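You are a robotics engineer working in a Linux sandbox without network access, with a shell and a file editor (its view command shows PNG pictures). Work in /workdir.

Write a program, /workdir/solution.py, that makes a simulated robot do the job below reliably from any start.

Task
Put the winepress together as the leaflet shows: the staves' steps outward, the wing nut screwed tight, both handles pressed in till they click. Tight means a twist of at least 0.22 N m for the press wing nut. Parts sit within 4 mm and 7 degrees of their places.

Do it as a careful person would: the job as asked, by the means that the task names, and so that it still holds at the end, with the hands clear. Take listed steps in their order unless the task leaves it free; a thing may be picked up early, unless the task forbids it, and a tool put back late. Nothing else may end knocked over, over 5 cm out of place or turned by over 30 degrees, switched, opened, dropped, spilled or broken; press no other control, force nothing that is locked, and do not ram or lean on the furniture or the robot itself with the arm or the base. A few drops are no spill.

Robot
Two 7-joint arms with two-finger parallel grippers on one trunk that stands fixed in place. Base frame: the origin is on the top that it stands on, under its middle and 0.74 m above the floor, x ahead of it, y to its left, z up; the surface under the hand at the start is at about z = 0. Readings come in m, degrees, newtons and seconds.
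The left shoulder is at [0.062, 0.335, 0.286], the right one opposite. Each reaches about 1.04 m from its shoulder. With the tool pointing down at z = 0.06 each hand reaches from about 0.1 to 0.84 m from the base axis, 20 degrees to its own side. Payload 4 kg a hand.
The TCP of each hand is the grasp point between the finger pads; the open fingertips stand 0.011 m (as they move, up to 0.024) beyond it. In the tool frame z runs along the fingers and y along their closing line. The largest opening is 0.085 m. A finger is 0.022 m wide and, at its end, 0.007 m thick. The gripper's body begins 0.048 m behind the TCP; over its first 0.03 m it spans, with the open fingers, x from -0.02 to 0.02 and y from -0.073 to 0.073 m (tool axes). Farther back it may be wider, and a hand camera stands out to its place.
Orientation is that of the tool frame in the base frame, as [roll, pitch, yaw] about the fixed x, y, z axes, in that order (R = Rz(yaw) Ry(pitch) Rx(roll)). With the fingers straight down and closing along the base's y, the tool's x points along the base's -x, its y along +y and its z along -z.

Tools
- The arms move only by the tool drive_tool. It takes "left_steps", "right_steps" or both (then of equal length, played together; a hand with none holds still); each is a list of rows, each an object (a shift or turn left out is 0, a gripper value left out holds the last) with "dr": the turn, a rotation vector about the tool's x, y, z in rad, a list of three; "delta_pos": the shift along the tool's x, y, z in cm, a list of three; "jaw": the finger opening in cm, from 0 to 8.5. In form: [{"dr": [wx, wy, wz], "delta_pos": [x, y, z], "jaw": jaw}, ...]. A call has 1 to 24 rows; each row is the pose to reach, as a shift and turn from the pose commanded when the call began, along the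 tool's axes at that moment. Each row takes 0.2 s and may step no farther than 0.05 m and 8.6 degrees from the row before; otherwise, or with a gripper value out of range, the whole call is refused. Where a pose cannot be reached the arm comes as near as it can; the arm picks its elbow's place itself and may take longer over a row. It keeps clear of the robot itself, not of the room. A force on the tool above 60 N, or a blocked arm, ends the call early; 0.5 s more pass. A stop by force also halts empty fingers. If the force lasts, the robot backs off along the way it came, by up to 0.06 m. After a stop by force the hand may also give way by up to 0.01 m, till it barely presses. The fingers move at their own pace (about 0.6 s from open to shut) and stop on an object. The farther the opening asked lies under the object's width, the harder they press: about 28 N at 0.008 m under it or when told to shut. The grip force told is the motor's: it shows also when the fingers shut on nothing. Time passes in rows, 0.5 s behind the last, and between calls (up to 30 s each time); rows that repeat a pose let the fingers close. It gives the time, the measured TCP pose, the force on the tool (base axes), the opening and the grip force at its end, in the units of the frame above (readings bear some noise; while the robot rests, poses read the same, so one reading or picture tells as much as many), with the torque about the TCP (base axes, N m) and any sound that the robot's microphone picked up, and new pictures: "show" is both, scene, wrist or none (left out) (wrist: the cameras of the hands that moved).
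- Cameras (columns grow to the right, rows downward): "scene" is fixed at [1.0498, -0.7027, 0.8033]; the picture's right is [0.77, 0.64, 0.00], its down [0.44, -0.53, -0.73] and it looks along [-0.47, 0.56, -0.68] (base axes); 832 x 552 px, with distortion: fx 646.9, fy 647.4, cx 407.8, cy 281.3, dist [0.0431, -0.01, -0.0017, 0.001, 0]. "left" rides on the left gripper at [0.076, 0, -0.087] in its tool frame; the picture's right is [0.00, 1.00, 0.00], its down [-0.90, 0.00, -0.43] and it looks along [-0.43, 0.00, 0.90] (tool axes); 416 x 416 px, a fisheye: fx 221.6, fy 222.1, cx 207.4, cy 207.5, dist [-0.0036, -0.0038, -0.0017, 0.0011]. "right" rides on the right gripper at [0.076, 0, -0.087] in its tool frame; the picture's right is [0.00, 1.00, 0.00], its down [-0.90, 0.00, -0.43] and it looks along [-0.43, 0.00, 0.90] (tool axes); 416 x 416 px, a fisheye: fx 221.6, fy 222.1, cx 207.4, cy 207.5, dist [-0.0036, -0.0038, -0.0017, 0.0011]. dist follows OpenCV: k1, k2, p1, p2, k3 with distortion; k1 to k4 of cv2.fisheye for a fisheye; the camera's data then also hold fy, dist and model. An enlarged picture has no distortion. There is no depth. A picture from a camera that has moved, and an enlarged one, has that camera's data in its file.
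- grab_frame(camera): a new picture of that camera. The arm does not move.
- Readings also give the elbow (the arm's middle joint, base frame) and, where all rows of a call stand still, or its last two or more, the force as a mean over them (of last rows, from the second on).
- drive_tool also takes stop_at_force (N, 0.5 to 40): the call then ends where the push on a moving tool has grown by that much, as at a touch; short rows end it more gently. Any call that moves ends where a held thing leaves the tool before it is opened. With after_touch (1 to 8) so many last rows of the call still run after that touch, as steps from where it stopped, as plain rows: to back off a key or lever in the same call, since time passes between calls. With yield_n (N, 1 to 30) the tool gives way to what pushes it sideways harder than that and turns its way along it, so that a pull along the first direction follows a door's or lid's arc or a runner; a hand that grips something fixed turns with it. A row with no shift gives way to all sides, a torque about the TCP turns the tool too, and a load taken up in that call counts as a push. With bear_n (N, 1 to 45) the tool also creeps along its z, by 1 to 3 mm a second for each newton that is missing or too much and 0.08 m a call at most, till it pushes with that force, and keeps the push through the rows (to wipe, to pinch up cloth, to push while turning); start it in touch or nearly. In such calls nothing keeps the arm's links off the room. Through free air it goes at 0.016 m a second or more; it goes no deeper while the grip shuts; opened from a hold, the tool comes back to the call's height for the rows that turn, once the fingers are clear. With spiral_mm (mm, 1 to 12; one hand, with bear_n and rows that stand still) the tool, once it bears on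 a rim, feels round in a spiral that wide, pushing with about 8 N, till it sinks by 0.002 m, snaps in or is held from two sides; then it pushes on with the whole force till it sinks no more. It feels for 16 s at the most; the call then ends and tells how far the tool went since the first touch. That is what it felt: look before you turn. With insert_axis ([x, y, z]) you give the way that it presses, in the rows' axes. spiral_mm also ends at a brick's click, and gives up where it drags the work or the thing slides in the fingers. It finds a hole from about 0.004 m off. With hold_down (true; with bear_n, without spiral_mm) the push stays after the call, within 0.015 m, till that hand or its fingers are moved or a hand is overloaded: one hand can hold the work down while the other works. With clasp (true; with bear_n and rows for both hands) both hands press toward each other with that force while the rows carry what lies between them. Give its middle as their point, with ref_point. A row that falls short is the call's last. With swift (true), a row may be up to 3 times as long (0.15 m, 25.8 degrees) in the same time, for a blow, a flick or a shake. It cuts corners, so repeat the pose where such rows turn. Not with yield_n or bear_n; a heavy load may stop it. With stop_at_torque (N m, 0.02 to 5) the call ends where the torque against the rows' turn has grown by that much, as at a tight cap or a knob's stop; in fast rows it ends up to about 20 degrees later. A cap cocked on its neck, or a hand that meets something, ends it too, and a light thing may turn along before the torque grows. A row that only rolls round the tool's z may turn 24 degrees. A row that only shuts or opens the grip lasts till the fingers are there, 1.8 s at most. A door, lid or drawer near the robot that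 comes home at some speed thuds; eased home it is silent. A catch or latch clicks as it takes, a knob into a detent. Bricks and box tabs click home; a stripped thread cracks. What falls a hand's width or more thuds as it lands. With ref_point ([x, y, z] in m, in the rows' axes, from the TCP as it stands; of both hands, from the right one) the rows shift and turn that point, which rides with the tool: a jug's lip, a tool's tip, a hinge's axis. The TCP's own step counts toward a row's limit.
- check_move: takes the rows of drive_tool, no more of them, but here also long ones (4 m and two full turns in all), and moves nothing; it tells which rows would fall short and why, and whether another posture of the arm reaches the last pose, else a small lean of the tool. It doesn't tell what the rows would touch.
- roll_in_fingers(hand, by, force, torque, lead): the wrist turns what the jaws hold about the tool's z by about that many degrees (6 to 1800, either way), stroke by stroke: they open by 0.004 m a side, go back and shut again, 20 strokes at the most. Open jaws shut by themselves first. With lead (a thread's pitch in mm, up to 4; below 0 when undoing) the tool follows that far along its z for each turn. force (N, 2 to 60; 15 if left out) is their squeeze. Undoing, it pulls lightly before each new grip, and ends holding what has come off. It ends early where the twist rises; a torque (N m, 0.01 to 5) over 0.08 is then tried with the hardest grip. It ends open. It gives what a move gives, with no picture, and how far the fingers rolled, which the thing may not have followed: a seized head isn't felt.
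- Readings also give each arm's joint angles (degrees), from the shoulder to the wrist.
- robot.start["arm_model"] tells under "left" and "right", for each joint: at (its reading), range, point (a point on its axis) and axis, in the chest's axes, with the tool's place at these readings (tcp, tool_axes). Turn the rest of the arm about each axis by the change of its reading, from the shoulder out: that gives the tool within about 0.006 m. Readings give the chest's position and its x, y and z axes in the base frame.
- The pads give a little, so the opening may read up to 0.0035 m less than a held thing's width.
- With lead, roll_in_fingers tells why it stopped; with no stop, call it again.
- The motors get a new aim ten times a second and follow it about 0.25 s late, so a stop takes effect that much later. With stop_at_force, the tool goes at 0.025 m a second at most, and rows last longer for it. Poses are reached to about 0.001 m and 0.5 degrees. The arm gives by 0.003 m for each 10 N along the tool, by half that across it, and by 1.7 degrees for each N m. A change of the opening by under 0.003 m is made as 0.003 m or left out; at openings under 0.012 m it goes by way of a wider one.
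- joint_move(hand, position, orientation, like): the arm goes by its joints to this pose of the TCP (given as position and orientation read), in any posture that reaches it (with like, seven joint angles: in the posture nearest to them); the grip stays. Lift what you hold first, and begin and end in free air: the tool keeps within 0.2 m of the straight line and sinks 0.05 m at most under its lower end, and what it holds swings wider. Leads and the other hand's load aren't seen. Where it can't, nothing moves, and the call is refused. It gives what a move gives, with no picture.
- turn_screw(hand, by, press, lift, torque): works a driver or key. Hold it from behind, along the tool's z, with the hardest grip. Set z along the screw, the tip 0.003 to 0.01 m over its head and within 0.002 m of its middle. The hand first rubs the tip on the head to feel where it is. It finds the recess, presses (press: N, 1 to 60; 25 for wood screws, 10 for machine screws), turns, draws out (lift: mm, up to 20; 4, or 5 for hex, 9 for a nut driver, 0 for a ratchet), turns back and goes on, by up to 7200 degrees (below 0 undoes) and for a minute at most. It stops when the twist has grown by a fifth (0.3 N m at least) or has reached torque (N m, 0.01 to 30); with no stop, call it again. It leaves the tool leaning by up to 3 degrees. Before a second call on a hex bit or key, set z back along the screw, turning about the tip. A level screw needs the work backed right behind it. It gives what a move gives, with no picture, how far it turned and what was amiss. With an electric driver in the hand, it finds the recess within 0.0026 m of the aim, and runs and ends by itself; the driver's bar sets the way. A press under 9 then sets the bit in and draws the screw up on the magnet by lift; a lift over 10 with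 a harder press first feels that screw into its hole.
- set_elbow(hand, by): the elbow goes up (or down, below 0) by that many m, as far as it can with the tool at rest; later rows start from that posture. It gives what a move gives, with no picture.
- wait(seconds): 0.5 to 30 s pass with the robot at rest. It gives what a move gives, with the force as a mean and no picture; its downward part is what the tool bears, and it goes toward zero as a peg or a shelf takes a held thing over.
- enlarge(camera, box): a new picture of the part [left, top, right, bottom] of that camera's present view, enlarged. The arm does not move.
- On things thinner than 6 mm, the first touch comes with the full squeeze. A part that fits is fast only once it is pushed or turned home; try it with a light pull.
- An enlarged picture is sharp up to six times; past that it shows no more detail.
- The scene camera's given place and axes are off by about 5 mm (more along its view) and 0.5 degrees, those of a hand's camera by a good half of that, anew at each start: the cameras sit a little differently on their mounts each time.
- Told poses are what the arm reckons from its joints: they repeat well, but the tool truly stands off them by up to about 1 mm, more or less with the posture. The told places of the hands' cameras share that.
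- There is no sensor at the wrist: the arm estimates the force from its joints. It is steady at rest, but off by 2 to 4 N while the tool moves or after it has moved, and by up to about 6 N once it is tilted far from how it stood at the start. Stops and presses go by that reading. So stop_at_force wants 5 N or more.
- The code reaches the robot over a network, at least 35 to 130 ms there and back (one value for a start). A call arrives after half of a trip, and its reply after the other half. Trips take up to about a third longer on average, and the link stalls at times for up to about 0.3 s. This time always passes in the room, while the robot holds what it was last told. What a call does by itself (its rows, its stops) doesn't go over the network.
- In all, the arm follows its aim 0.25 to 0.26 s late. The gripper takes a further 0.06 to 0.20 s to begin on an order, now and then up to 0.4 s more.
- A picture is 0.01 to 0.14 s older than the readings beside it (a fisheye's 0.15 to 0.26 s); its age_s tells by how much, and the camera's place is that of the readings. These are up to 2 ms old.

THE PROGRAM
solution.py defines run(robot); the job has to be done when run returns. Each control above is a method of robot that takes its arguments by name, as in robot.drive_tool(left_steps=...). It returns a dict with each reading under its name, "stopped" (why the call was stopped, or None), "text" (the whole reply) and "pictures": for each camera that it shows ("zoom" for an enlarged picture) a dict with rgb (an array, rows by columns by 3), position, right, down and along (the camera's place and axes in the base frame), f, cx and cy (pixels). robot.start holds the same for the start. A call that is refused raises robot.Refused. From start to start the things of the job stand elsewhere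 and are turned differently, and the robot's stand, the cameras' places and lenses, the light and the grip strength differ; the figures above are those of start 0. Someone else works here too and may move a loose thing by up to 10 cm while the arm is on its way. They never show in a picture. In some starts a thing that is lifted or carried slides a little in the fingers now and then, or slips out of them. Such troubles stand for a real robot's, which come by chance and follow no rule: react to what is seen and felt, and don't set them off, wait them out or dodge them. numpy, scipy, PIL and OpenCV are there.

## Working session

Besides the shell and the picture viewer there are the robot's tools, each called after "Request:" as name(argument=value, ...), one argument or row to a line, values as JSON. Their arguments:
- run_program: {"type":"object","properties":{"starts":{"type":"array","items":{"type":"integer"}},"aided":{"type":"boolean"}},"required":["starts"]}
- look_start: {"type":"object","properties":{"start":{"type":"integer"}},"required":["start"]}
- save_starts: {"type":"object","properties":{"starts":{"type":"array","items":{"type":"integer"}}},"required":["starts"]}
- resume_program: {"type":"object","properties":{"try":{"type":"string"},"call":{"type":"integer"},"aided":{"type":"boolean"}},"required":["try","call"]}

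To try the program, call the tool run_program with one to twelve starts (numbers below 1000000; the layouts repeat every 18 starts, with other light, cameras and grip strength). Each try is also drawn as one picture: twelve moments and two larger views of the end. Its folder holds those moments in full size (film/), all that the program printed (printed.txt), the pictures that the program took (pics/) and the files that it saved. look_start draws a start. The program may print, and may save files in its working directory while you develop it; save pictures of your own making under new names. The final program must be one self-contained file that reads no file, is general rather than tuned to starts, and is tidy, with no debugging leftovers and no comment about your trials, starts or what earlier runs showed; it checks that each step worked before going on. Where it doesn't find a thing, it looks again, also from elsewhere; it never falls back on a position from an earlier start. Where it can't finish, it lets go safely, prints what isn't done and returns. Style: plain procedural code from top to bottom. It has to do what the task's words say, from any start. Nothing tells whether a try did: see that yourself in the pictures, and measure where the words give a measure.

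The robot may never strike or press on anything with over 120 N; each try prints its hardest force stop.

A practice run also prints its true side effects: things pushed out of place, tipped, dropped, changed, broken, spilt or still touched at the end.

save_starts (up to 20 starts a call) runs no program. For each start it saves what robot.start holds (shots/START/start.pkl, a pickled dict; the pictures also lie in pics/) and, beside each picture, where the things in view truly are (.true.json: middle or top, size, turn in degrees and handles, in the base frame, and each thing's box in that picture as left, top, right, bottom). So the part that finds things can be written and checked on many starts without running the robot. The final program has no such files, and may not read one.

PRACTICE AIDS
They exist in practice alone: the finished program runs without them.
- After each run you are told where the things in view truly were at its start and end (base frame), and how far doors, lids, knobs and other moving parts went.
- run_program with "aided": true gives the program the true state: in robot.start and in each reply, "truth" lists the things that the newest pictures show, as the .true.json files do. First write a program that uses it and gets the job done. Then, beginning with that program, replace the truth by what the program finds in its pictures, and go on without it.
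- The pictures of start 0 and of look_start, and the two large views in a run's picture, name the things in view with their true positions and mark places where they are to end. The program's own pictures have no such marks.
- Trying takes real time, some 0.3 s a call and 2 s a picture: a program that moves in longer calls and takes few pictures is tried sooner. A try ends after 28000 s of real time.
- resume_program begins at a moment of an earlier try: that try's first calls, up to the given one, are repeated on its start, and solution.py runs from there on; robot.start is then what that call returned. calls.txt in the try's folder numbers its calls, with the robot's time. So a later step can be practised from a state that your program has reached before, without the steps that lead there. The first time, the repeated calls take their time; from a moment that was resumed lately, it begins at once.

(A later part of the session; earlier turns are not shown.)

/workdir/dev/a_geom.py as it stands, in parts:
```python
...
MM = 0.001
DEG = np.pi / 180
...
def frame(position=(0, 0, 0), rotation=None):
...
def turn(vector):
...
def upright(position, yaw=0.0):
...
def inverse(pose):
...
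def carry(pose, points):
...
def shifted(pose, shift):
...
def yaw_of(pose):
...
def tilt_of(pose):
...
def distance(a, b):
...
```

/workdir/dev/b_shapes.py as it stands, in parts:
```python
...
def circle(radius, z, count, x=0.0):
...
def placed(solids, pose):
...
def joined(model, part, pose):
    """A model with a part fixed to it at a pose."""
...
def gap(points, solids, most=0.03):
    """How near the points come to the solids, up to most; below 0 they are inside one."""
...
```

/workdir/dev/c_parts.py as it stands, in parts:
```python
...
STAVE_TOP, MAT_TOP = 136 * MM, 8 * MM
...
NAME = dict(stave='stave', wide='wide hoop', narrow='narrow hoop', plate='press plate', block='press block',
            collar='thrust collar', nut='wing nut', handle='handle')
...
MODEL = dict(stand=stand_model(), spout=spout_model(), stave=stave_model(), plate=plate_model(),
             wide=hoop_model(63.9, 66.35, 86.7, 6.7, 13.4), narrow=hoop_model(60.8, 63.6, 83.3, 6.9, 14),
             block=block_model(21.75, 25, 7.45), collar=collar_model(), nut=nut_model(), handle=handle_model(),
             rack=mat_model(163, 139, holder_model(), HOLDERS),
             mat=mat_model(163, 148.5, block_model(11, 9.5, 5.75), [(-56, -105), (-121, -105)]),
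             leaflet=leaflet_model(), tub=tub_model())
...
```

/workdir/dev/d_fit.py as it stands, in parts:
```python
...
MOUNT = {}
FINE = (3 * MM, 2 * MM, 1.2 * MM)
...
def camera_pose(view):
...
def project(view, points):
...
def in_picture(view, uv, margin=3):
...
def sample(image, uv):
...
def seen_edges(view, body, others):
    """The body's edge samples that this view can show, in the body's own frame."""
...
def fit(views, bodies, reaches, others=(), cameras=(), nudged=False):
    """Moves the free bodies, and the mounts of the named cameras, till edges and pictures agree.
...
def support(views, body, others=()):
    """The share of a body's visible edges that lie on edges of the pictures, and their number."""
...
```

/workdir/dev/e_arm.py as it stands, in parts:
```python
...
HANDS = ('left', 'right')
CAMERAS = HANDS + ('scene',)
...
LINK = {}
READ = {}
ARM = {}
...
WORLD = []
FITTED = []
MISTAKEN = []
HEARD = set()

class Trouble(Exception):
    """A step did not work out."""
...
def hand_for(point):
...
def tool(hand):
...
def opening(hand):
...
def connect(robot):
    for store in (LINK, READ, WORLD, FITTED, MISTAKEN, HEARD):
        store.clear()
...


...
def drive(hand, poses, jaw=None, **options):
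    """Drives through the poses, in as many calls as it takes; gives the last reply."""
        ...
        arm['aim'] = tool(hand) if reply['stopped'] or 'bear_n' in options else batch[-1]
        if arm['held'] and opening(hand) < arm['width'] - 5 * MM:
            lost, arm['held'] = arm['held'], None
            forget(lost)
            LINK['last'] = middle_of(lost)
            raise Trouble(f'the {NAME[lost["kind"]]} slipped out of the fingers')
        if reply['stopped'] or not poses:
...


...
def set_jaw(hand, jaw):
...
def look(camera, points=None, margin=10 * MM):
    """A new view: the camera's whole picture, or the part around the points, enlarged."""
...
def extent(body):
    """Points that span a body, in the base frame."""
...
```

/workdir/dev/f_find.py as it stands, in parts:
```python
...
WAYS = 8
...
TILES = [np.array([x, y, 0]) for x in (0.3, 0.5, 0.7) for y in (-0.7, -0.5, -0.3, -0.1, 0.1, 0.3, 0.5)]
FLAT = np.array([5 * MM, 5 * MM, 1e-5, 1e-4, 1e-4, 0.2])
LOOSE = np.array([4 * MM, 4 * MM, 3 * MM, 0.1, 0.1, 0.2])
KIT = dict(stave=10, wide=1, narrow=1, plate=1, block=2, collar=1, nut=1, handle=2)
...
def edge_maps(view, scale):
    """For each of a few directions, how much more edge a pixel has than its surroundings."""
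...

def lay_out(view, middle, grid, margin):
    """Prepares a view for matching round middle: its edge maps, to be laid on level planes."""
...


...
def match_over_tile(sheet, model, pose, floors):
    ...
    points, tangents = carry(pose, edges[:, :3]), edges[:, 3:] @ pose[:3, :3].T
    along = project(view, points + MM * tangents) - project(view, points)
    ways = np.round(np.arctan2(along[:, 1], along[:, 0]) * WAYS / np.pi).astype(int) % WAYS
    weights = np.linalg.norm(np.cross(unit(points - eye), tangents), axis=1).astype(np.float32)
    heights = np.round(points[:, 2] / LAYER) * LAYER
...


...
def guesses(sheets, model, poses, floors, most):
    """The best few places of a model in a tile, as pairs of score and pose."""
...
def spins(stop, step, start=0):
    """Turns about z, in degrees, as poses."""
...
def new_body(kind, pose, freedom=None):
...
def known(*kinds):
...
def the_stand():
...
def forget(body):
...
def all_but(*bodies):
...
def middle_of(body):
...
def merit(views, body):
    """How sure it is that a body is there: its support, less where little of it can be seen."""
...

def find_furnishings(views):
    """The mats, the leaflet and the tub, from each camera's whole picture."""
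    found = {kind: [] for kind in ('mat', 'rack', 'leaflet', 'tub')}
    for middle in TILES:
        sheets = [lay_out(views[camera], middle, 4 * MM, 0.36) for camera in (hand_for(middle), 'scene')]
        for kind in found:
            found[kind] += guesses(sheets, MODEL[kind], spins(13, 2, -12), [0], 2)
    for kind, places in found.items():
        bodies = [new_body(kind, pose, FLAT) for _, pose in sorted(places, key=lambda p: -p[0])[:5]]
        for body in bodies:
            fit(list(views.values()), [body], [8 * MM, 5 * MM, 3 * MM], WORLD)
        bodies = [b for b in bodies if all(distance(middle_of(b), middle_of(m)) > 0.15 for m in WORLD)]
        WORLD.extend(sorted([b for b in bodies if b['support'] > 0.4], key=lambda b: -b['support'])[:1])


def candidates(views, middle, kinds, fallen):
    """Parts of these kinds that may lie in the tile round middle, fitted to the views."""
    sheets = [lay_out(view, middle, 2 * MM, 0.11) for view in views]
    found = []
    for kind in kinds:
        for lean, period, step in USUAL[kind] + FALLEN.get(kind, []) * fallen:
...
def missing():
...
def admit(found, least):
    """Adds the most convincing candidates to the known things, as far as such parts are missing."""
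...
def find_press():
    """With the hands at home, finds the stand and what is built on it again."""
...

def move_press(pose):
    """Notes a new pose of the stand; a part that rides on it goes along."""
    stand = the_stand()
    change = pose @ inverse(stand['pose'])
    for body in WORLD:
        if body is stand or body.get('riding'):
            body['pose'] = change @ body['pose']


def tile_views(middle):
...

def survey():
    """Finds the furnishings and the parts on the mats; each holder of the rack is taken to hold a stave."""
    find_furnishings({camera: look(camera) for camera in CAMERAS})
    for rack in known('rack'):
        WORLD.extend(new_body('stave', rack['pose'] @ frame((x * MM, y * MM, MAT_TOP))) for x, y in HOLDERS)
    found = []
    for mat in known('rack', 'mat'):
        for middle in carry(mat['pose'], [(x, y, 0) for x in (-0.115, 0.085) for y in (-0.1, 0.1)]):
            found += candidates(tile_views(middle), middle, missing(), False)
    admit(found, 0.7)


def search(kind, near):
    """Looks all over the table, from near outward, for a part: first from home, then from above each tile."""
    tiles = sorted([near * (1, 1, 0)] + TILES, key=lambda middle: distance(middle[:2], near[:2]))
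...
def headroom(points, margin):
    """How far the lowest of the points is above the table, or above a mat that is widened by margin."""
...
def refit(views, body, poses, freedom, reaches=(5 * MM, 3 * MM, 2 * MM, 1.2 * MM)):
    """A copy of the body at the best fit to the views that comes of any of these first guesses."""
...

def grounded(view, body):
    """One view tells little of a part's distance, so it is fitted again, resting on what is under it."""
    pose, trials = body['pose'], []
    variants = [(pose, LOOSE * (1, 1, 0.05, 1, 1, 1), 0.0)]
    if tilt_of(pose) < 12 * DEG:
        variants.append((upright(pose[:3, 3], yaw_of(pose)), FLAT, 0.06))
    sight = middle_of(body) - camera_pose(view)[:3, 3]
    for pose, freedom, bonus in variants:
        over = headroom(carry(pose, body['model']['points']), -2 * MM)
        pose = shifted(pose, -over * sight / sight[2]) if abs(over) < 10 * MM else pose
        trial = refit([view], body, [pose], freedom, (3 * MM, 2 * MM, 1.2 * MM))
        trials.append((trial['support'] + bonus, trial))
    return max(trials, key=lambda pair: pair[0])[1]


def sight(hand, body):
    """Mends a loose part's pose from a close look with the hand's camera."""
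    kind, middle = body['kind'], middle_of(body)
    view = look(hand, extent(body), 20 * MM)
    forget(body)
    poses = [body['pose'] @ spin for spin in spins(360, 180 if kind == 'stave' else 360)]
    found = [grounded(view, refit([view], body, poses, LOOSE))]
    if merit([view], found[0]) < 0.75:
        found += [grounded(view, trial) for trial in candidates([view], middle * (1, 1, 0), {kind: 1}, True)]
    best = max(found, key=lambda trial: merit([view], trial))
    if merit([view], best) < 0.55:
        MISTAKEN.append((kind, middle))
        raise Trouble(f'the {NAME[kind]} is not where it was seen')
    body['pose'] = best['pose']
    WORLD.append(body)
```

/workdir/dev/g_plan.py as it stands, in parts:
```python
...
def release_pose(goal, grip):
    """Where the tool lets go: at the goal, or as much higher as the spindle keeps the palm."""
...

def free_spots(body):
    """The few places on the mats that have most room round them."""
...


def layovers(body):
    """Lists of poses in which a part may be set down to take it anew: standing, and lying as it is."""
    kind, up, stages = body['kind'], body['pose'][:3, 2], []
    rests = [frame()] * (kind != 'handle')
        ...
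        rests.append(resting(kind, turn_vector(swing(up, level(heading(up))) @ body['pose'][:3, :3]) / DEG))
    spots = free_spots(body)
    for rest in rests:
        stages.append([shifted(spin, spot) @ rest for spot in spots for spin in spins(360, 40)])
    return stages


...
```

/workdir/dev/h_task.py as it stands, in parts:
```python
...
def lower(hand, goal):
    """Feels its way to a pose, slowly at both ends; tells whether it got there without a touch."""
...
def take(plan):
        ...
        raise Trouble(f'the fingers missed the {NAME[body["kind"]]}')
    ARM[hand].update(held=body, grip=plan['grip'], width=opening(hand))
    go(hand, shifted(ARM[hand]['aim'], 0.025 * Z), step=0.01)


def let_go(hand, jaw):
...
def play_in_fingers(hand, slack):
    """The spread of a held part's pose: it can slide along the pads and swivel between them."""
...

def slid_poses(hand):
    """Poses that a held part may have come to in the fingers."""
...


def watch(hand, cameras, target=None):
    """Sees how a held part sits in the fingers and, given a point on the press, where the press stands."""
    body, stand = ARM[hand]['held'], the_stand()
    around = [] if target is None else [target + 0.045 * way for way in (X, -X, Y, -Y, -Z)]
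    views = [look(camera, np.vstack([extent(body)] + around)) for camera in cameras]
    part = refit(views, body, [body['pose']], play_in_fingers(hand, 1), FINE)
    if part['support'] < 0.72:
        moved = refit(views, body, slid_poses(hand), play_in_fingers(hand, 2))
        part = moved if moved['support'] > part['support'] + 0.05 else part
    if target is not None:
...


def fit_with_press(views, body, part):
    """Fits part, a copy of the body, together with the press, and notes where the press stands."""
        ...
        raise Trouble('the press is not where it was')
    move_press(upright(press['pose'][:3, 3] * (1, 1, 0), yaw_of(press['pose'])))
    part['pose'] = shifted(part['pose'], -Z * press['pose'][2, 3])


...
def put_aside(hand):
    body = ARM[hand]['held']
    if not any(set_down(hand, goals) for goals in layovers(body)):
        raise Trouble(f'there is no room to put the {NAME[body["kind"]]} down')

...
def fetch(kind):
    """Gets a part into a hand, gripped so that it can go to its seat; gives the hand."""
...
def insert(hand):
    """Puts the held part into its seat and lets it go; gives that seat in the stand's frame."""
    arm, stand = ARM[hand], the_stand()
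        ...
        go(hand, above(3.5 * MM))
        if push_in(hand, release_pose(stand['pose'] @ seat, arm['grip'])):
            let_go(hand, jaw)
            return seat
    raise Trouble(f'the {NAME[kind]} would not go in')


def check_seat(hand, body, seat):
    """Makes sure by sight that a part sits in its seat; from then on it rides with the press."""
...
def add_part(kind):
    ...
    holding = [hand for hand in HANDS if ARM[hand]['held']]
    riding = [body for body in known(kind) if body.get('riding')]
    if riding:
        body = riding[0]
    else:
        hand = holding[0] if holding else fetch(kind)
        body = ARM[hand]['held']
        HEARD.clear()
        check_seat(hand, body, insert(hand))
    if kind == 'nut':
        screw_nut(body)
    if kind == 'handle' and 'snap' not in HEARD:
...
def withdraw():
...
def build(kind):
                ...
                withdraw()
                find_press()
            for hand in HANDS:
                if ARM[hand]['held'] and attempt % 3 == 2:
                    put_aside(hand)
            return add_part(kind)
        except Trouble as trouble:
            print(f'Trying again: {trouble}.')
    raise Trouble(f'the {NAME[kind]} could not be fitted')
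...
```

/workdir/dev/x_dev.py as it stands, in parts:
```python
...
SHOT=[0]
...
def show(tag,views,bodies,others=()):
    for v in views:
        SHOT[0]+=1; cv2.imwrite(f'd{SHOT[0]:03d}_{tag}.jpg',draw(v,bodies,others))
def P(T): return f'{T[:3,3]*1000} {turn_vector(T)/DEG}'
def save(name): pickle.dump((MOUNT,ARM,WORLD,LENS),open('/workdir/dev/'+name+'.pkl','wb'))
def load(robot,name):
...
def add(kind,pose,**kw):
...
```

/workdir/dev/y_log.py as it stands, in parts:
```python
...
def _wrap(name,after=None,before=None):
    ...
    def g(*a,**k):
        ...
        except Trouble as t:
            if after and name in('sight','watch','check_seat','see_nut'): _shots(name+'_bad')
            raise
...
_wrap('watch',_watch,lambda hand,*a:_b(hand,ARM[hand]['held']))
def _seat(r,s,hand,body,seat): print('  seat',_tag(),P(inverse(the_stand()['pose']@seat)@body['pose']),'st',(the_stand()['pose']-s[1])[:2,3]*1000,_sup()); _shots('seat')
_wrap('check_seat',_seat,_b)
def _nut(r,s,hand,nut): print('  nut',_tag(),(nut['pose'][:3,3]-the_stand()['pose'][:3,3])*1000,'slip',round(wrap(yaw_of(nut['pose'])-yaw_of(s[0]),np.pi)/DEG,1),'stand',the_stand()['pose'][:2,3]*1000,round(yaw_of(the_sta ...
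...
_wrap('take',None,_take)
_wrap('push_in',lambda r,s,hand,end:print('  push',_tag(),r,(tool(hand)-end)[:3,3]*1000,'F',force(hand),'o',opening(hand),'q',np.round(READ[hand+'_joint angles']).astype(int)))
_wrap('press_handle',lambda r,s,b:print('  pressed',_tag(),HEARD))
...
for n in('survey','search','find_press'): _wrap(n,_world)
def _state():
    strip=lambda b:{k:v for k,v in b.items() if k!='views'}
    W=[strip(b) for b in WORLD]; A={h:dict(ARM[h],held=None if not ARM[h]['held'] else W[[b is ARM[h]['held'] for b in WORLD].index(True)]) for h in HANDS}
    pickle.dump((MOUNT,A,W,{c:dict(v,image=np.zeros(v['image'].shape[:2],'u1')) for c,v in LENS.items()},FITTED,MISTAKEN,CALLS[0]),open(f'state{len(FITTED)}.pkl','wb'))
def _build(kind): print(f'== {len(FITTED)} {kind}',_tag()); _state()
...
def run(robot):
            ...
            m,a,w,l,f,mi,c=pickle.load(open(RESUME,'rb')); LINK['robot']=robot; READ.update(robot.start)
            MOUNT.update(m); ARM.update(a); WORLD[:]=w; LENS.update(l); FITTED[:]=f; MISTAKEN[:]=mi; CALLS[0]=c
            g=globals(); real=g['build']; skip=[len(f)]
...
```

View /workdir/start0/pics/000_scene.png

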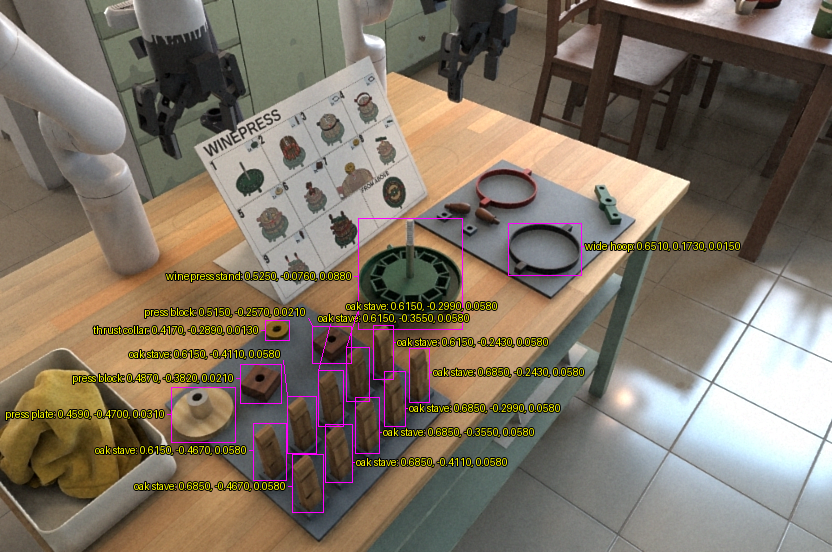

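```bash
cd /workdir; grep -n "left the tool" runs/023_start*/log.txt | head -3 | cut -c1-330; cat > /tmp/e1.py <<'EOF'
import re
def sub(f,a,b,n=1):
    p='/workdir/dev/'+f+'.py'; s=open(p).read()
    assert s.count(a)>=1,(f,a)
    assert n!=1 or s.count(a)==1,(f,a,s.count(a))
    open(p,'w').write(s.replace(a,b))
def func(f,name,new):
    p='/workdir/dev/'+f+'.py'; s=open(p).read()
    m=re.search(r'^def '+name+r'\(.*?(?=^\n\n\S|\Z)',s,re.S|re.M); assert m,(f,name)
    open(p,'w').write(s[:m.start()]+(new.strip('\n')+'\n' if new else '')+s[m.end()+(0 if new else 2):])
EOF
cp /tmp/e1.py dev/ed.py; cat > /tmp/e.py <<'EOF'
exec(open('/workdir/dev/ed.py').read())
func('f_find','move_press','''
def move_press(pose):
    """Notes a new pose of the stand; a part that rides on it goes along."""
    stand = the_stand()
    for body in WORLD:
        if 'seat' in body:
            body['pose'] = pose @ inverse(stand['pose']) @ body['pose']
    stand['pose'] = pose
''')
sub('f_find','''    along = project(view, points + MM * tangents) - project(view, points)
    ways = np.round(np.arctan2(along[:, 1], along[:, 0]) * WAYS / np.pi).astype(int) % WAYS
''','''    ways = edge_ways(view, points, tangents)
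''')
sub('f_find','''def lay_out(view''','''def edge_ways(view, points, tangents):
    """Which of the edge maps belongs to each edge sample."""
    along = project(view, points + MM * tangents) - project(view, points)
    return np.round(np.arctan2(along[:, 1], along[:, 0]) * WAYS / np.pi).astype(int) % WAYS


def lay_out(view''')
sub('f_find','''def grounded(view''','''def lattice(a, b):
    """Shifts that cover the parallelogram from -a - b to a + b closely."""
    s, t = (np.linspace(-1, 1, 1 + 2 * round(np.linalg.norm(side) / (1.25 * MM))) for side in (a, b))
    return (s[:, None, None] * a + t[:, None] * b).reshape(-1, 3)


def turned_about(point, vector, pose):
    return shifted(frame(rotation=turn(vector)) @ shifted(pose, -point), point)


def likeliest(views, body, poses, shifts):
    """Of the poses, each moved by each of the shifts, the three distinct ones that meet the views' edges best."""
    scores = np.zeros((len(poses), len(shifts)))
    for view in views:
        maps = edge_maps(view, view['f'][0] / distance(camera_pose(view)[:3, 3], middle_of(body)))
        for row, pose in zip(scores, poses):
            edges = seen_edges(view, dict(body, pose=pose), all_but(body))
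            points = carry(pose, edges[:, :3])
            uv = project(view, points + shifts[:, None])
            inside = in_picture(view, uv)
            u, v = np.moveaxis(np.round(uv).astype(int) * inside[..., None], -1, 0)
            ways = edge_ways(view, points, edges[:, 3:] @ pose[:3, :3].T)
            row += (maps[ways, v, u] * inside).sum(1) / (len(edges) + 20)
    found, points = [], body['model']['points']
    for k in np.argsort(-scores, axis=None)[:300]:
        pose = shifted(poses[k // len(shifts)], shifts[k % len(shifts)])
        if len(found) < 3 and all(np.abs(carry(pose, points) - carry(p, points)).max() > 3 * MM for p in found):
            found.append(pose)
    return found


def grounded(view''')
func('f_find','grounded','''
def grounded(view, body):
    """One view tells little of a part's distance, so it is fitted again, resting on what is under it."""
    pose, trials = body['pose'], []
    variants = [(pose, LOOSE * (1, 1, 0.05, 1, 1, 1), 0.0)]
    if tilt_of(pose) < 12 * DEG:
        variants.append((upright(pose[:3, 3], yaw_of(pose)), FLAT, 0.06))
    ray = middle_of(body) - camera_pose(view)[:3, 3]
    for pose, freedom, bonus in variants:
        over = headroom(carry(pose, body['model']['points']), -2 * MM)
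        if abs(over) < 10 * MM:
            pose = shifted(pose, -over * ray / ray[2])
        trial = refit([view], body, [pose], freedom, FINE)
        trials.append(dict(trial, merit=merit([view], trial), bonus=bonus - 0.15 * (abs(over) >= 10 * MM)))
    return most_convincing(trials)


def most_convincing(trials):
    return max(trials, key=lambda trial: trial['merit'] + trial['bonus'])
''')
func('f_find','sight','''
def sight(hand, body):
    """Mends a loose part's pose from a close look with the hand's camera."""
    kind, middle = body['kind'], middle_of(body)
    view = look(hand, extent(body), 20 * MM)
    forget(body)
    poses = [turned_about(middle, Z * (yaw + flip) * DEG, body['pose'])
             for yaw in range(-12, 13, 4) for flip in range(0, 360, 180 if kind == 'stave' else 360)]
    poses = [body['pose']] + likeliest([view], body, poses, lattice(10 * MM * X, 10 * MM * Y))
    best = most_convincing([grounded(view, dict(body, pose=pose)) for pose in poses])
    if best['merit'] < 0.82:
        found = candidates([view], middle * (1, 1, 0), {kind: 1}, True)
        best = most_convincing([best] + [grounded(view, trial) for trial in found])
    if best['merit'] < 0.6:
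        MISTAKEN.append((kind, middle))
        EMPTIED.add(body.get('holder'))
        raise Trouble(f'the {NAME[kind]} is not where it was seen')
    body['pose'] = best['pose']
    WORLD.append(body)
''')
func('f_find','find_furnishings','''
def find_furnishings(views):
    """The mats, the leaflet and the tub, from each camera's whole picture."""
    found = {kind: [] for kind in ('mat', 'rack', 'leaflet', 'tub')}
    for middle in TILES:
        sheets = [lay_out(views[camera], middle, 4 * MM, 0.36) for camera in (hand_for(middle), 'scene')]
        for kind in found:
            found[kind] += guesses(sheets, MODEL[kind], spins(13, 2, -12), [0], 2)
    for kind, places in found.items():
        before = known(kind)
        WORLD[:] = all_but(*before)
        bodies = [new_body(kind, pose, FLAT) for _, pose in sorted(places, key=lambda p: -p[0])[:5]]
        for body in bodies:
            fit(list(views.values()), [body], [8 * MM, 5 * MM, 3 * MM], WORLD)
        others = known('stand', *found)
        bodies = [b for b in bodies if all(distance(middle_of(b), middle_of(m)) > 0.15 for m in others)]
        bodies = before + [b for b in bodies if b['support'] > 0.4]
        if bodies:
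            WORLD.append(max(bodies, key=lambda b: support(list(views.values()), b, WORLD)[0]))
''')
func('f_find','survey','''
def survey():
    """Finds the furnishings and the loose parts; a holder of the rack counts as full till it is known to be empty."""
    WORLD[:] = [body for body in WORLD if body['kind'] not in KIT or 'seat' in body]
    find_furnishings({camera: look(camera) for camera in CAMERAS})
    for rack in known('rack'):
        WORLD.extend(dict(new_body('stave', rack['pose'] @ frame((x * MM, y * MM, MAT_TOP))), holder=(x, y))
                     for x, y in HOLDERS if (x, y) not in EMPTIED)
    found = []
    for mat in known('rack', 'mat'):
        for middle in carry(mat['pose'], [(x, y, 0) for x in (-0.115, 0.085) for y in (-0.1, 0.1)]):
            found += candidates(tile_views(middle), middle, missing(), bool(EMPTIED))
    admit(found, 0.7)
''')
sub('e_arm','HEARD = set()','EMPTIED = set()\nHEARD = set()')
sub('e_arm','MISTAKEN, HEARD):','MISTAKEN, EMPTIED, HEARD):')
sub('e_arm','''        if arm['held'] and opening(hand) < arm['width'] - 5 * MM:
            lost, arm['held'] = arm['held'], None
            forget(lost)
            LINK['last'] = middle_of(lost)
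''','''        if arm['held'] and (opening(hand) < arm['width'] - 5 * MM or 'left the tool' in str(reply['stopped'])):
            lost, arm['held'] = arm['held'], None
            forget(lost)
            LINK['last'] = middle_of(lost)
            set_jaw(hand, arm['width'] + 6 * MM)
''')
sub('h_task','''    ARM[hand].update(held=body, grip=plan['grip'], width=opening(hand))
''','''    ARM[hand].update(held=body, grip=plan['grip'], width=opening(hand))
    EMPTIED.add(body.pop('holder', None))
''')
func('h_task','slid_poses','''
def slid_poses(hand, views):
    """The likeliest poses that a held part may have come to by sliding and swivelling in the fingers."""
    body, pads = ARM[hand]['held'], tool(hand) @ frame(0.018 * Z)
    poses = [body['pose']] + [body['pose'] @ upright((-6.2 * MM, 0, 0), np.pi)] * (body['kind'] == 'stave')
    poses = [turned_about(pads[:3, 3], pads[:3, 1] * angle * DEG, pose) for pose in poses for angle in range(-30, 31, 3)]
    return likeliest(views, body, poses, lattice(15 * MM * pads[:3, 0], 15 * MM * pads[:3, 2]))
''')
sub('h_task','''    if part['support'] < 0.72:
        moved = refit(views, body, slid_poses(hand), play_in_fingers(hand, 2))
''','''    if part['support'] < 0.85:
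        moved = refit(views, body, slid_poses(hand, views), play_in_fingers(hand, 2), FINE)
''')
sub('h_task',"body, stand = ARM[hand]['held'], the_stand()\n    around","body = ARM[hand]['held']\n    around")
func('h_task','push_in','''
def push_in(hand, end, slack):
    """Lowers the held part to the tool pose end, feeling round if it catches; tells whether it got there."""
    arm = ARM[hand]
    lower(hand, shifted(end, -2 * MM * Z))
    if tool(hand)[2, 3] - end[2, 3] > slack:
        drive(hand, [arm['aim']] * 2, bear_n=8, spiral_mm=4, insert_axis=(-arm['aim'][2, :3]).tolist())
        if tool(hand)[2, 3] - end[2, 3] > 2 * MM:
            lower(hand, shifted(arm['aim'], Z * (end[2, 3] - 2 * MM - arm['aim'][2, 3])))
    return tool(hand)[2, 3] - end[2, 3] < slack
''')
sub('h_task','''        if push_in(hand, release_pose(stand['pose'] @ seat, arm['grip'])):
            let_go(hand, jaw)
            return seat
''','''        if push_in(hand, release_pose(stand['pose'] @ seat, arm['grip']), min(5 * MM, entry / 2)):
            arm['held']['seat'] = seat
            return let_go(hand, jaw)
''')
sub('h_task','and lets it go; gives that seat in the stand\'s frame."""','and lets it go; from then on it rides with the press."""')
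func('h_task','check_seat','''
def seen_seated(body, cameras, heights):
    """Whether these cameras show a part in its seat; it is also looked for at the heights (mm) over it."""
    stand = the_stand()
    body['pose'] = stand['pose'] @ body['seat']
    views = [look(camera, extent(body), 20 * MM) for camera in cameras]
    poses = [shifted(body['pose'], Z * height * MM) for height in heights]
    part = refit(views, body, poses, LOOSE * (0.4, 0.4, 0.7, 0.3, 0.3, 0.2), FINE)
    fit_with_press(views, body, part)
    body['pose'] = part['pose']
    miss = inverse(stand['pose'] @ body['seat']) @ part['pose']
    return part['support'] > 0.55 and np.linalg.norm(miss[:3, 3]) < 3.3 * MM and tilt_of(miss) < 5 * DEG


def check_seat(body):
    """Makes sure by sight that a part sits in its seat; if it does not, it counts as loose again."""
    hand = min(HANDS, key=lambda h: distance(tool(h)[:3, 3], middle_of(body)))
    if not seen_seated(body, (hand, 'scene'), [0]):
        withdraw()
        find_press()
        if not seen_seated(body, CAMERAS, range(0, 41, 4)):
            del body['seat']
            raise Trouble(f'the {NAME[body["kind"]]} is not seated')
''')
sub('h_task','''    riding = [body for body in known(kind) if body.get('riding')]
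    if riding:
        body = riding[0]
    else:
        hand = holding[0] if holding else fetch(kind)
        body = ARM[hand]['held']
        HEARD.clear()
        check_seat(hand, body, insert(hand))
    if kind == 'nut':
''','''    if not any('seat' in body for body in known(kind)):
        hand = holding[0] if holding else fetch(kind)
        HEARD.clear()
        insert(hand)
    body = next(body for body in known(kind) if 'seat' in body)
    if not body.get('checked'):
        check_seat(body)
        body['checked'] = True
    if kind == 'nut':
''')
sub('h_task','''                find_press()
            for hand in HANDS:
                if ARM[hand]['held'] and attempt % 3 == 2:
                    put_aside(hand)
''','''                find_press()
                if not any(ARM[hand]['held'] or 'seat' in body for hand in HANDS for body in WORLD):
                    survey()
            for hand in HANDS:
                if ARM[hand]['held'] and attempt % 3 == 2:
                    put_aside(hand)
''')
func('g_plan','free_spots','''
def free_spots(body, rest):
    """On each mat, the two places that have most room for a part in a pose of rest, turned any way."""
    solids = [s for b in all_but(body) for s in placed(b['model']['solids'][b['kind'] in ('mat', 'rack'):], b['pose'])]
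    radius = np.linalg.norm(carry(rest, body['model']['points'])[:, :2], axis=1).max()
    disc = np.vstack([circle(share * radius / MM, 5, 16)[:, :3] for share in (0.1, 0.4, 0.7, 1)])
    found = []
    for mat in known('mat', 'rack'):
        x, y = mat['model']['solids'][0]['reach'][:2] - radius - 0.01
        spots = carry(mat['pose'], [(s * x, t * y, MAT_TOP) for s in np.linspace(-1, 1, 11) for t in np.linspace(-1, 1, 9)])
        room = np.array([gap(spot + disc, solids, 0.06) for spot in spots])
        for _ in range(2):
            best = np.argmax(room - 0.1 * np.linalg.norm(spots - middle_of(body), axis=1))
            found += [spots[best]] * int(room[best] > 3 * MM)
            room[np.linalg.norm(spots - spots[best], axis=1) < 0.06] = -1
    return found
''')
sub('g_plan','''    kind, up, stages = body['kind'], body['pose'][:3, 2], []''','''    kind, up = body['kind'], body['pose'][:3, 2]''')
sub('g_plan','''    spots = free_spots(body)
    for rest in rests:
        stages.append([shifted(spin, spot) @ rest for spot in spots for spin in spins(360, 40)])
    return stages
''','''    return [[shifted(spin, spot) @ rest for spot in free_spots(body, rest) for spin in spins(360, 40)] for rest in rests]
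''')
EOF
python3 /tmp/e.py; grep -n "riding" dev/[a-h]_*.py
```

```text
runs/023_start0/log.txt:121:      [554s #422 1377r] go r [533.1 -76.9 195.1] F [0.5 2.6 0.4] Tz -0.05 o 0.0129 stopped in row 3 (right hand): the held thing left the tool; 
runs/023_start0/log.txt:123:      [555s #423 1383r] go r [533.1 -76.5 267.8] F [-1.4  2.3  0.2] Tz 0.17 o 0.0 stopped in row 3 (right hand): the held thing left the tool; 
runs/023_start0/log.txt:124:Trying again: the right arm was stopped: stopped in row 3 (right hand): the held thing left the tool; the commanded pose is now the measured one.
```

```bash
cd /workdir; cat > /tmp/e.py <<'EOF'
exec(open('/workdir/dev/ed.py').read())
sub('f_find',"""if body['kind'] not in KIT or 'seat' in body]""","""if body['kind'] not in KIT or body['pose'][2, 3] > 0.03]""")
sub('y_log',"""def _seat(r,s,hand,body,seat): print('  seat',_tag(),P(inverse(the_stand()['pose']@seat)@body['pose']),""","""def _seat(r,s,body,*a): print('  seat',_tag(),r,P(inverse(the_stand()['pose']@body['seat'])@body['pose']),""")
sub('y_log',"_wrap('check_seat',_seat,_b)","_wrap('seen_seated',_seat,lambda body,*a:_b(0,body))")
sub('y_log',"'check_seat','see_nut'","'seen_seated','see_nut'")
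sub('y_log',"lambda r,s,hand,end:print('  push'","lambda r,s,hand,end,sl:print('  push'")
sub('y_log',"FITTED,MISTAKEN,CALLS[0])","FITTED,(MISTAKEN,EMPTIED),CALLS[0])")
sub('y_log',"MISTAKEN[:]=mi;","MISTAKEN[:]=mi[0]; EMPTIED.update(mi[1]);")
sub('y_log',"def _state():","""def _look(v,s,camera,*a):
    if sys._getframe(2).f_code.co_name=='calibrate': return
    f=sys._getframe(2); f=f.f_back if f.f_code.co_name=='<listcomp>' else f
    if f.f_code.co_name=='calibrate': return
    W=[{k:x for k,x in b.items() if k not in('views','model')} for b in WORLD]
    A={h:dict(ARM[h],held=None if not ARM[h]['held'] else [b is ARM[h]['held'] for b in WORLD].index(True)) for h in HANDS}
    R={k:x for k,x in READ.items() if k not in('pictures','truth')}
    pickle.dump((dict(v,image=cv2.imencode('.jpg',np.clip(v['image']+.5,0,255).astype('u1'),[1,98,cv2.IMWRITE_JPEG_SAMPLING_FACTOR,cv2.IMWRITE_JPEG_SAMPLING_FACTOR_444])[1]),W,A,R,MOUNT,FITTED),open(f'v{CALLS[0]:04d}_{len(FITTED)}_{f.f_code.co_name}_{camera}.pkl','wb'))
_wrap('look',_look)
def _state():""")
sub('y_log',"""        SHOT""","",0) if 0 else None
sub('x_dev',"SHOT[0]+=1; cv2.imwrite(f'd{SHOT[0]:03d}_{tag}.jpg'","SHOT[0]+=1; cv2.imwrite(f'd{SHOT[0]:03d}_{tag}.jpg'")
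EOF
python3 /tmp/e.py; cat >> dev/lib.py <<'EOF'
def loadv(f):
    v,W,A,R,M,F=pickle.load(open(f,'rb')); v['image']=cv2.imdecode(v['image'],1).astype('f')
    WORLD[:]=[dict(b,model=MODEL[b['kind']]) for b in W]; FITTED[:]=F; MOUNT.update(M); READ.update(R)
    for k,p in F: the_stand()['model']=joined(the_stand()['model'],MODEL[k],p)
    for h in HANDS: ARM[h]=dict(A[h],held=None if A[h]['held'] is None else WORLD[A[h]['held']])
    return v
def justv(f):
    v=pickle.load(open(f,'rb'))[0]; v['image']=cv2.imdecode(v['image'],1).astype('f'); return v
EOF
dev/mk; python3 -c "import cv2; print(cv2.__version__, cv2.IMWRITE_JPEG_SAMPLING_FACTOR_444)"; python3 /tmp/p1.py 3
```

```text
1954 lines
4.12.0 1118481
3 r1.5 r1.4 r1.4 r1.4 r1.4 r1.4 r1.4 r1.4 r1.5 r1.5 wi:l0.8 na:l0.6 pl:r0.3 bl:r0.2 bl:r0.3 co:r1.5/L11,12 nu:l0.5 ha:l4.2/L2,9R ha:r3.1/L32,52 ha:l9.6/L40,45/c6.4 43
```

Request:
run_program(
  starts=[0,2,3,4],
  aided=true,
)

```text
start 0: the program ran to its end; ended at 923 s after 641 calls; force stops 0; side effects: none; picture: runs/024_start0/film.png
truly, at the start (base frame, m): winepress stand middle [0.525, -0.076, 0.088], turned -119.0 degrees; oak stave middle [0.685, -0.467, 0.058], turned 0.0 degrees; oak stave middle [0.685, -0.411, 0.058], turned 0.0 degrees; oak stave middle [0.685, -0.355, 0.058], turned 0.0 degrees; oak stave middle [0.685, -0.299, 0.058], turned 0.0 degrees; oak stave middle [0.685, -0.243, 0.058], turned 0.0 degrees; oak stave middle [0.615, -0.467, 0.058], turned 0.0 degrees; oak stave middle [0.615, -0.411, 0.058], turned 0.0 degrees; oak stave middle [0.615, -0.355, 0.058], turned 0.0 degrees; oak stave middle [0.615, -0.299, 0.058], turned 0.0 degrees; oak stave middle [0.615, -0.243, 0.058], turned 0.0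 degrees; press plate middle [0.459, -0.47, 0.031], turned -175.0 degrees; press block middle [0.487, -0.382, 0.021], turned 106.0 degrees; press block middle [0.515, -0.257, 0.021], turned 90.0 degrees; thrust collar middle [0.417, -0.289, 0.013], turned 126.0 degrees; wide hoop middle [0.651, 0.173, 0.015], turned 87.0 degrees
truly, at the end (base frame, m): winepress stand middle [0.525, -0.076, 0.088], turned -119.0 degrees; oak stave middle [0.482, -0.103, 0.086], turned -156.0 degrees; oak stave middle [0.505, -0.128, 0.086], turned -119.0 degrees; oak stave middle [0.538, -0.135, 0.086], turned -84.0 degrees; oak stave middle [0.526, -0.025, 0.086], turned 97.0 degrees; oak stave middle [0.559, -0.032, 0.086], turned 61.0 degrees; oak stave middle [0.478, -0.069, 0.086], turned 168.0 degrees; oak stave middle [0.494, -0.039, 0.086], turned 133.0 degrees; oak stave middle [0.57, -0.12, 0.086], turned -48.0 degrees; oak stave middle [0.586, -0.091, 0.086], turned -12.0 degrees; oak stave middle [0.583, -0.057, 0.086], turned 24.0 degrees; press plate middle [0.532, -0.08, 0.077], turned -124.0 degrees; press block middle [0.532, -0.08, 0.136], turned 151.0 degrees; press block middle [0.532, -0.08, 0.111], turned 151.0 degrees; thrust collar middle [0.532, -0.08, 0.153], turned 78.0 degrees; wide hoop middle [0.532, -0.08, 0.083], turned 61.0 degrees

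start 2: the program ran to its end; ended at 962 s after 651 calls; force stops 0; side effects: none; picture: runs/024_start2/film.png
truly, at the start (base frame, m): winepress stand middle [0.521, 0.005, 0.088], turned -84.0 degrees; oak stave middle [0.585, -0.417, 0.058], turned 0.0 degrees; oak stave middle [0.585, -0.361, 0.058], turned 0.0 degrees; oak stave middle [0.585, -0.305, 0.058], turned 0.0 degrees; oak stave middle [0.585, -0.249, 0.058], turned 0.0 degrees; oak stave middle [0.585, -0.193, 0.058], turned 0.0 degrees; oak stave middle [0.515, -0.417, 0.058], turned 0.0 degrees; oak stave middle [0.515, -0.361, 0.058], turned 0.0 degrees; oak stave middle [0.515, -0.305, 0.058], turned 0.0 degrees; oak stave middle [0.515, -0.249, 0.058], turned 0.0 degrees; oak stave middle [0.515, -0.193, 0.058], turned 0.0 degrees; press plate middle [0.375, -0.387, 0.031], turned 90.0 degrees; press block middle [0.415, -0.285, 0.021], turned 90.0 degrees; press block middle [0.408, -0.147, 0.017], turned -92.0 degrees; thrust collar middle [0.268, -0.276, 0.005], turned -81.0 degrees; wide hoop middle [0.549, 0.231, 0.015], turned 89.0 degrees
truly, at the end (base frame, m): winepress stand middle [0.522, 0.005, 0.088], turned -84.0 degrees; oak stave middle [0.48, -0.016, 0.086], turned -156.0 degrees; oak stave middle [0.476, 0.017, 0.086], turned 167.0 degrees; oak stave middle [0.493, 0.047, 0.086], turned 132.0 degrees; oak stave middle [0.525, 0.061, 0.086], turned 96.0 degrees; oak stave middle [0.558, 0.054, 0.086], turned 60.0 degrees; oak stave middle [0.502, -0.042, 0.086], turned -120.0 degrees; oak stave middle [0.536, -0.049, 0.086], turned -84.0 degrees; oak stave middle [0.567, -0.035, 0.086], turned -48.0 degrees; oak stave middle [0.584, -0.005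, 0.086], turned -13.0 degrees; oak stave middle [0.581, 0.029, 0.086], turned 24.0 degrees; press plate middle [0.53, 0.006, 0.077], turned 137.0 degrees; press block middle [0.53, 0.006, 0.111], turned 95.0 degrees; press block middle [0.531, 0.006, 0.136], turned -85.0 degrees; thrust collar middle [0.53, 0.006, 0.153], turned 15.0 degrees; wide hoop middle [0.53, 0.005, 0.083], turned -84.0 degrees

start 3: the program ran to its end; ended at 1147 s after 755 calls; force stops 0; side effects: none; picture: runs/024_start3/film.png
truly, at the start (base frame, m): winepress stand middle [0.442, 0.008, 0.088], turned 87.0 degrees; oak stave middle [0.635, -0.417, 0.058], turned 0.0 degrees; oak stave middle [0.635, -0.361, 0.058], turned 0.0 degrees; oak stave middle [0.635, -0.305, 0.058], turned 0.0 degrees; oak stave middle [0.635, -0.249, 0.058], turned 0.0 degrees; oak stave middle [0.635, -0.193, 0.058], turned 0.0 degrees; oak stave middle [0.565, -0.417, 0.058], turned 0.0 degrees; oak stave middle [0.565, -0.361, 0.058], turned 0.0 degrees; oak stave middle [0.565, -0.305, 0.058], turned 0.0 degrees; oak stave middle [0.565, -0.249, 0.058], turned 0.0 degrees; oak stave middle [0.565, -0.193, 0.058], turned 0.0 degrees; press plate middle [0.433, -0.407, 0.031], turned 33.0 degrees; press block middle [0.508, -0.295, 0.021], turned -16.0 degrees; press block middle [0.465, -0.207, 0.021], turned 90.0 degrees; thrust collar middle [0.313, -0.268, 0.005], turned 170.0 degrees; wide hoop middle [0.597, 0.227, 0.015], turned 91.0 degrees
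truly, at the end (base frame, m): winepress stand middle [0.442, 0.008, 0.088], turned 87.0 degrees; oak stave middle [0.4, -0.034, 0.086], turned -129.0 degrees; oak stave middle [0.382, -0.005, 0.086], turned -165.0 degrees; oak stave middle [0.431, -0.046, 0.086], turned -92.0 degrees; oak stave middle [0.463, -0.037, 0.086], turned -57.0 degrees; oak stave middle [0.485, -0.01, 0.086], turned -21.0 degrees; oak stave middle [0.467, 0.051, 0.086], turned 51.0 degrees; oak stave middle [0.382, 0.028, 0.086], turned 159.0 degrees; oak stave middle [0.403, 0.054, 0.086], turned 122.0 degrees; oak stave middle [0.436, 0.062, 0.086], turned 87.0 degrees; oak stave middle [0.486, 0.023, 0.086], turned 16.0 degrees; press plate middle [0.433, 0.009, 0.077], turned 47.0 degrees; press block middle [0.434, 0.008, 0.136], turned -2.0 degrees; press block middle [0.434, 0.009, 0.111], turned 88.0 degrees; thrust collar middle [0.433, 0.008, 0.153], turned -164.0 degrees; wide hoop middle [0.432, 0.01, 0.082], turned 88.0 degrees

start 4: the program ran to its end; ended at 984 s after 665 calls; force stops 0; side effects: none; picture: runs/024_start4/film.png
truly, at the start (base frame, m): winepress stand middle [0.562, 0.081, 0.088], turned -155.0 degrees; oak stave middle [0.685, -0.317, 0.058], turned 0.0 degrees; oak stave middle [0.685, -0.261, 0.058], turned 0.0 degrees; oak stave middle [0.685, -0.205, 0.058], turned 0.0 degrees; oak stave middle [0.685, -0.149, 0.058], turned 0.0 degrees; oak stave middle [0.685, -0.093, 0.058], turned 0.0 degrees; oak stave middle [0.615, -0.317, 0.058], turned 0.0 degrees; oak stave middle [0.615, -0.261, 0.058], turned 0.0 degrees; oak stave middle [0.615, -0.205, 0.058], turned 0.0 degrees; oak stave middle [0.615, -0.149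, 0.058], turned 0.0 degrees; oak stave middle [0.615, -0.093, 0.058], turned 0.0 degrees; press plate middle [0.457, -0.315, 0.031], turned 103.0 degrees; press block middle [0.537, -0.181, 0.021], turned 104.0 degrees; press block middle [0.515, -0.107, 0.021], turned 90.0 degrees; thrust collar middle [0.439, -0.215, 0.013], turned -151.0 degrees; wide hoop middle [0.66, 0.368, 0.015], turned -99.0 degrees
truly, at the end (base frame, m): winepress stand middle [0.563, 0.081, 0.088], turned -155.0 degrees; oak stave middle [0.539, 0.024, 0.086], turned -119.0 degrees; oak stave middle [0.56, 0.128, 0.086], turned 96.0 degrees; oak stave middle [0.529, 0.114, 0.086], turned 133.0 degrees; oak stave middle [0.572, 0.018, 0.086], turned -84.0 degrees; oak stave middle [0.516, 0.05, 0.086], turned -156.0 degrees; oak stave middle [0.617, 0.096, 0.086], turned 24.0 degrees; oak stave middle [0.512, 0.084, 0.086], turned 168.0 degrees; oak stave middle [0.604, 0.032, 0.086], turned -47.0 degrees; oak stave middle [0.594, 0.121, 0.086], turned 61.0 degrees; oak stave middle [0.621, 0.062, 0.086], turned -12.0 degrees; press plate middle [0.567, 0.073, 0.077], turned 116.0 degrees; press block middle [0.566, 0.072, 0.136], turned 114.0 degrees; press block middle [0.567, 0.072, 0.111], turned 114.0 degrees; thrust collar middle [0.567, 0.073, 0.153], turned -157.0 degrees; wide hoop middle [0.566, 0.074, 0.083], turned -156.0 degrees
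```

```bash
cd /workdir/runs; for k in 0 2 3 4; do echo "#### $k"; grep -E "Trying|Stopped|END|Traceback|could not" 024_start$k/log.txt | cut -c1-200; done; sed -n '/^== 15/,$p' 024_start0/log.txt | cut -c1-260; python3 ../dev/mont.py 2 830 024_start{0,2,3,4}/final.jpg
```

```text
#### 0
END [923s #638 2795r] 19 stand [532.42 -79.34   0.  ] [  -0.     -0.   -119.67]
#### 2
END [962s #648 2998r] 19 stand [530.19   5.22   0.  ] [  0.    0.  -84.2]
#### 3
Trying again: the handle slipped out of the fingers.
Trying again: the stand is not to be seen.
Trying again: the stand is not to be seen.
Trying again: the stand is not to be seen.
Trying again: the stand is not to be seen.
Trying again: the stand is not to be seen.
Trying again: the stand is not to be seen.
Trying again: the stand is not to be seen.
Stopped: the handle could not be fitted. Not done: handle.
END [1044s #752 3647r] 18 stand [432.8    6.77   0.  ] [ 0.    0.   87.52]
#### 4
END [983s #662 2984r] 19 stand [566.51  70.82   0.  ] [  -0.     -0.   -155.46]
== 15 collar [505s #376 1246r]
  sight [509s #379 1254r] [ 0.09  0.31 -0.89] [ -0.07  -0.45 -12.  ] z 8.0 tilt 0 0.98
  take [509s #379 1254r] right [ 417.18 -288.71   32.97] cost 0.7 crowd 0.0 lean 0,0 w 38 jaw 50 
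  watch [521s #388 1285r] [-0.57 -0.68 -1.03] [-0.21 -0.32 -0.  ] st [-0.72  0.26] 0.1 collar=0.98/87 stand=0.87/2107
  watch [522s #391 1291r] [0.48 0.12 0.44] [0.52 0.44 0.  ] st [ 0.46 -0.09] -0.1 collar=0.99/143 stand=0.88/1654
  push [526s #393 1306r] True [-0.4   0.32 -0.08] F [0.3 1.4 2.3] o 0.0371 q [ 25  37  -5  79   4  64 -30]
  seat [528s #397 1318r] True [-0.22 -0.36  0.39] [-0.27  0.54 -0.07] st [ 0.15 -0.43] collar=0.98/178 stand=0.92/1454
== 16 nut [528s #397 1318r]
  sight [538s #402 1336r] [-0.37  0.08 -0.81] [-0.32  0.17  0.06] z 8.0 tilt 0 0.92
  take [538s #402 1336r] left [678.35 371.76  35.1 ] cost 0.2 crowd 0.0 lean 0,0 w 32 jaw 44 
  watch [551s #411 1364r] [-0.26  0.23 -0.42] [-0.18  0.   -0.1 ] st [-0.71  0.45] 0.0 nut=0.98/282 stand=0.87/1600
  watch [553s #414 1371r] [-0.06 -0.45 -0.55] [ 0.35 -0.06  0.22] st [-0.05 -0.08] -0.1 nut=0.97/346 stand=0.88/2021
  push [556s #416 1381r] True [ 0.13 -0.17 -0.33] F [-0.1 -0.2  3.1] o 0.032 q [ 36  50 -13  51  10  80  74]
  seat [558s #420 1389r] True [-0.17 -0.36 -0.41] [-0.04  0.17  0.13] st [0.55 0.08] nut=0.97/408 stand=0.87/2184
  nut [577s #431 1443r] [  0.51  -0.43 169.02] slip 0.1 stand [532.31 -79.91] -119.5 nut=0.95/365 stand=0.87/2891
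  nut [594s #441 1498r] [  0.58  -0.47 168.18] slip 0.2 stand [532.67 -80.67] -119.5 nut=0.94/370 stand=0.87/2873
  nut [610s #451 1561r] [  0.56  -0.47 167.3 ] slip -0.2 stand [532.2  -80.18] -119.5 nut=0.96/364 stand=0.87/2853
  nut [627s #461 1636r] [  0.62  -0.52 166.41] slip 0.2 stand [532.27 -79.94] -119.5 nut=0.94/373 stand=0.87/2868
  nut [644s #471 1753r] [  0.62  -0.5  165.48] slip -0.1 stand [532.28 -80.07] -119.5 nut=0.93/375 stand=0.86/2873
  nut [661s #481 1835r] [  0.59  -0.52 164.56] slip 0.3 stand [532.11 -79.94] -119.5 nut=0.94/376 stand=0.86/2867
  nut [678s #491 1886r] [  0.62  -0.6  163.71] slip -0.2 stand [532.14 -79.86] -119.5 nut=0.95/378 stand=0.86/2884
  nut [694s #501 1937r] [  0.54  -0.52 162.72] slip 0.1 stand [532.31 -79.64] -119.5 nut=0.95/378 stand=0.86/2883
  nut [712s #511 1989r] [  0.49  -0.49 161.85] slip -0.2 stand [532.1  -79.87] -119.5 nut=0.94/380 stand=0.86/2885
  nut [728s #521 2045r] [  0.54  -0.57 160.99] slip 0.3 stand [532.28 -79.93] -119.5 nut=0.94/381 stand=0.86/2880
  nut [745s #531 2099r] [  0.51  -0.6  160.16] slip 0.0 stand [532.48 -79.76] -119.5 nut=0.93/382 stand=0.86/2859
  nut [762s #541 2165r] [  0.5   -0.48 159.34] slip -0.2 stand [532.09 -79.61] -119.5 nut=0.93/384 stand=0.86/2869
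      [810s #559 2449r] turn_nut r [532.3 -80.1 185. ] F [-1.   0.3  0.1] Tz -0.1 o 0.032 stopped in row 6 (right hand): the torque grew ; 
  tighten True 0.66
  nut [815s #566 2483r] [  0.33  -0.27 158.43] slip 0.8 stand [532.54 -79.82] -119.5 nut=0.97/421 stand=0.86/2621
== 17 handle [815s #566 2483r]
  sight [823s #571 2499r] [-0.33 -0.19 -0.15] [-0.51  1.03 -0.32] z 15.5 tilt 85 0.86
  take [823s #571 2499r] left [471.5  175.53  35.41] cost 2.8 crowd 0.1 lean 40,45 w 22 jaw 34 
  watch [851s #581 2555r] [ 0.62  0.07 -1.51] [-0.14 -0.01 -0.28] st [-0.68  0.4 ] -0.0 handle=0.94/116 stand=0.90/1066
  watch [853s #585 2562r] [-0.53 -0.04  0.12] [-0.11  0.02 -0.23] st [0.23 0.07] -0.0 handle=0.93/139 stand=0.90/1861
  push [856s #587 2574r] True [ 0.31  0.56 -0.46] F [-0.2  1.5  3.2] o 0.0218 q [-17  56 -67  88  20  34  48]
  seat [858s #591 2584r] True [-0.8   0.14 -0.12] [-0.11  0.89 -0.18] st [-0.18  0.15] handle=0.93/78 stand=0.90/731
      [868s #598 2621r] press_handle l [569.4 -52.1 239.8] F [-1.8  2.   9.1] Tz -0.14 o 0.0 heard: snap
  pressed [870s #600 2636r] {'heard', 'snap'}
== 18 handle [870s #600 2636r]
  sight [882s #606 2660r] [-0.26 -0.63 -0.28] [-0.08  2.74 -0.04] z 15.1 tilt 79 0.95
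  take [882s #606 2660r] right [495.54 180.07  36.03] cost 3.4 crowd 0.0 lean 34,45 w 22 jaw 34 
  watch [896s #615 2695r] [ 2.18  0.2  -1.7 ] [-0.01  6.78  0.02] st [-0.14 -0.54] -0.2 handle=0.93/58 stand=0.89/1881
  watch [898s #619 2703r] [-0.3   0.17 -0.22] [-0.04 -0.39  0.09] st [0.29 0.23] 0.1 handle=0.97/108 stand=0.90/1889
  push [901s #621 2716r] True [0.5  0.08 0.21] F [-1.8  1.4  3.6] o 0.0218 q [ 52  54   7  60  32 102  46]
  seat [903s #625 2728r] True [-0.04  0.43 -0.04] [ 0.09 -0.24  0.21] st [0.37 0.16] handle=0.94/108 stand=0.94/413
      [916s #634 2777r] press_handle r [ 496.2 -105.9  241.3] F [-3.3 -1.1 17.9] Tz -0.03 o 0.0 heard: snap
  pressed [919s #636 2789r] {'heard', 'snap'}
END [923s #638 2795r] 19 stand [532.42 -79.34   0.  ] [  -0.     -0.   -119.67]
    stave r 55.8 z 36.9 tilt 0.2 yaw 143.9;    stave r 55.5 z 35.6 tilt 0.2 yaw -178.7;    stave r 55.6 z 36.8 tilt 0.1 yaw 108.1;    stave r 55.5 z 36.5 tilt 0.2 yaw -144.4;    stave r 55.5 z 36.7 tilt 0.2 yaw 71.2;    stave r 55.9 z 36.1 tilt 0.2 yaw -107.9;
```

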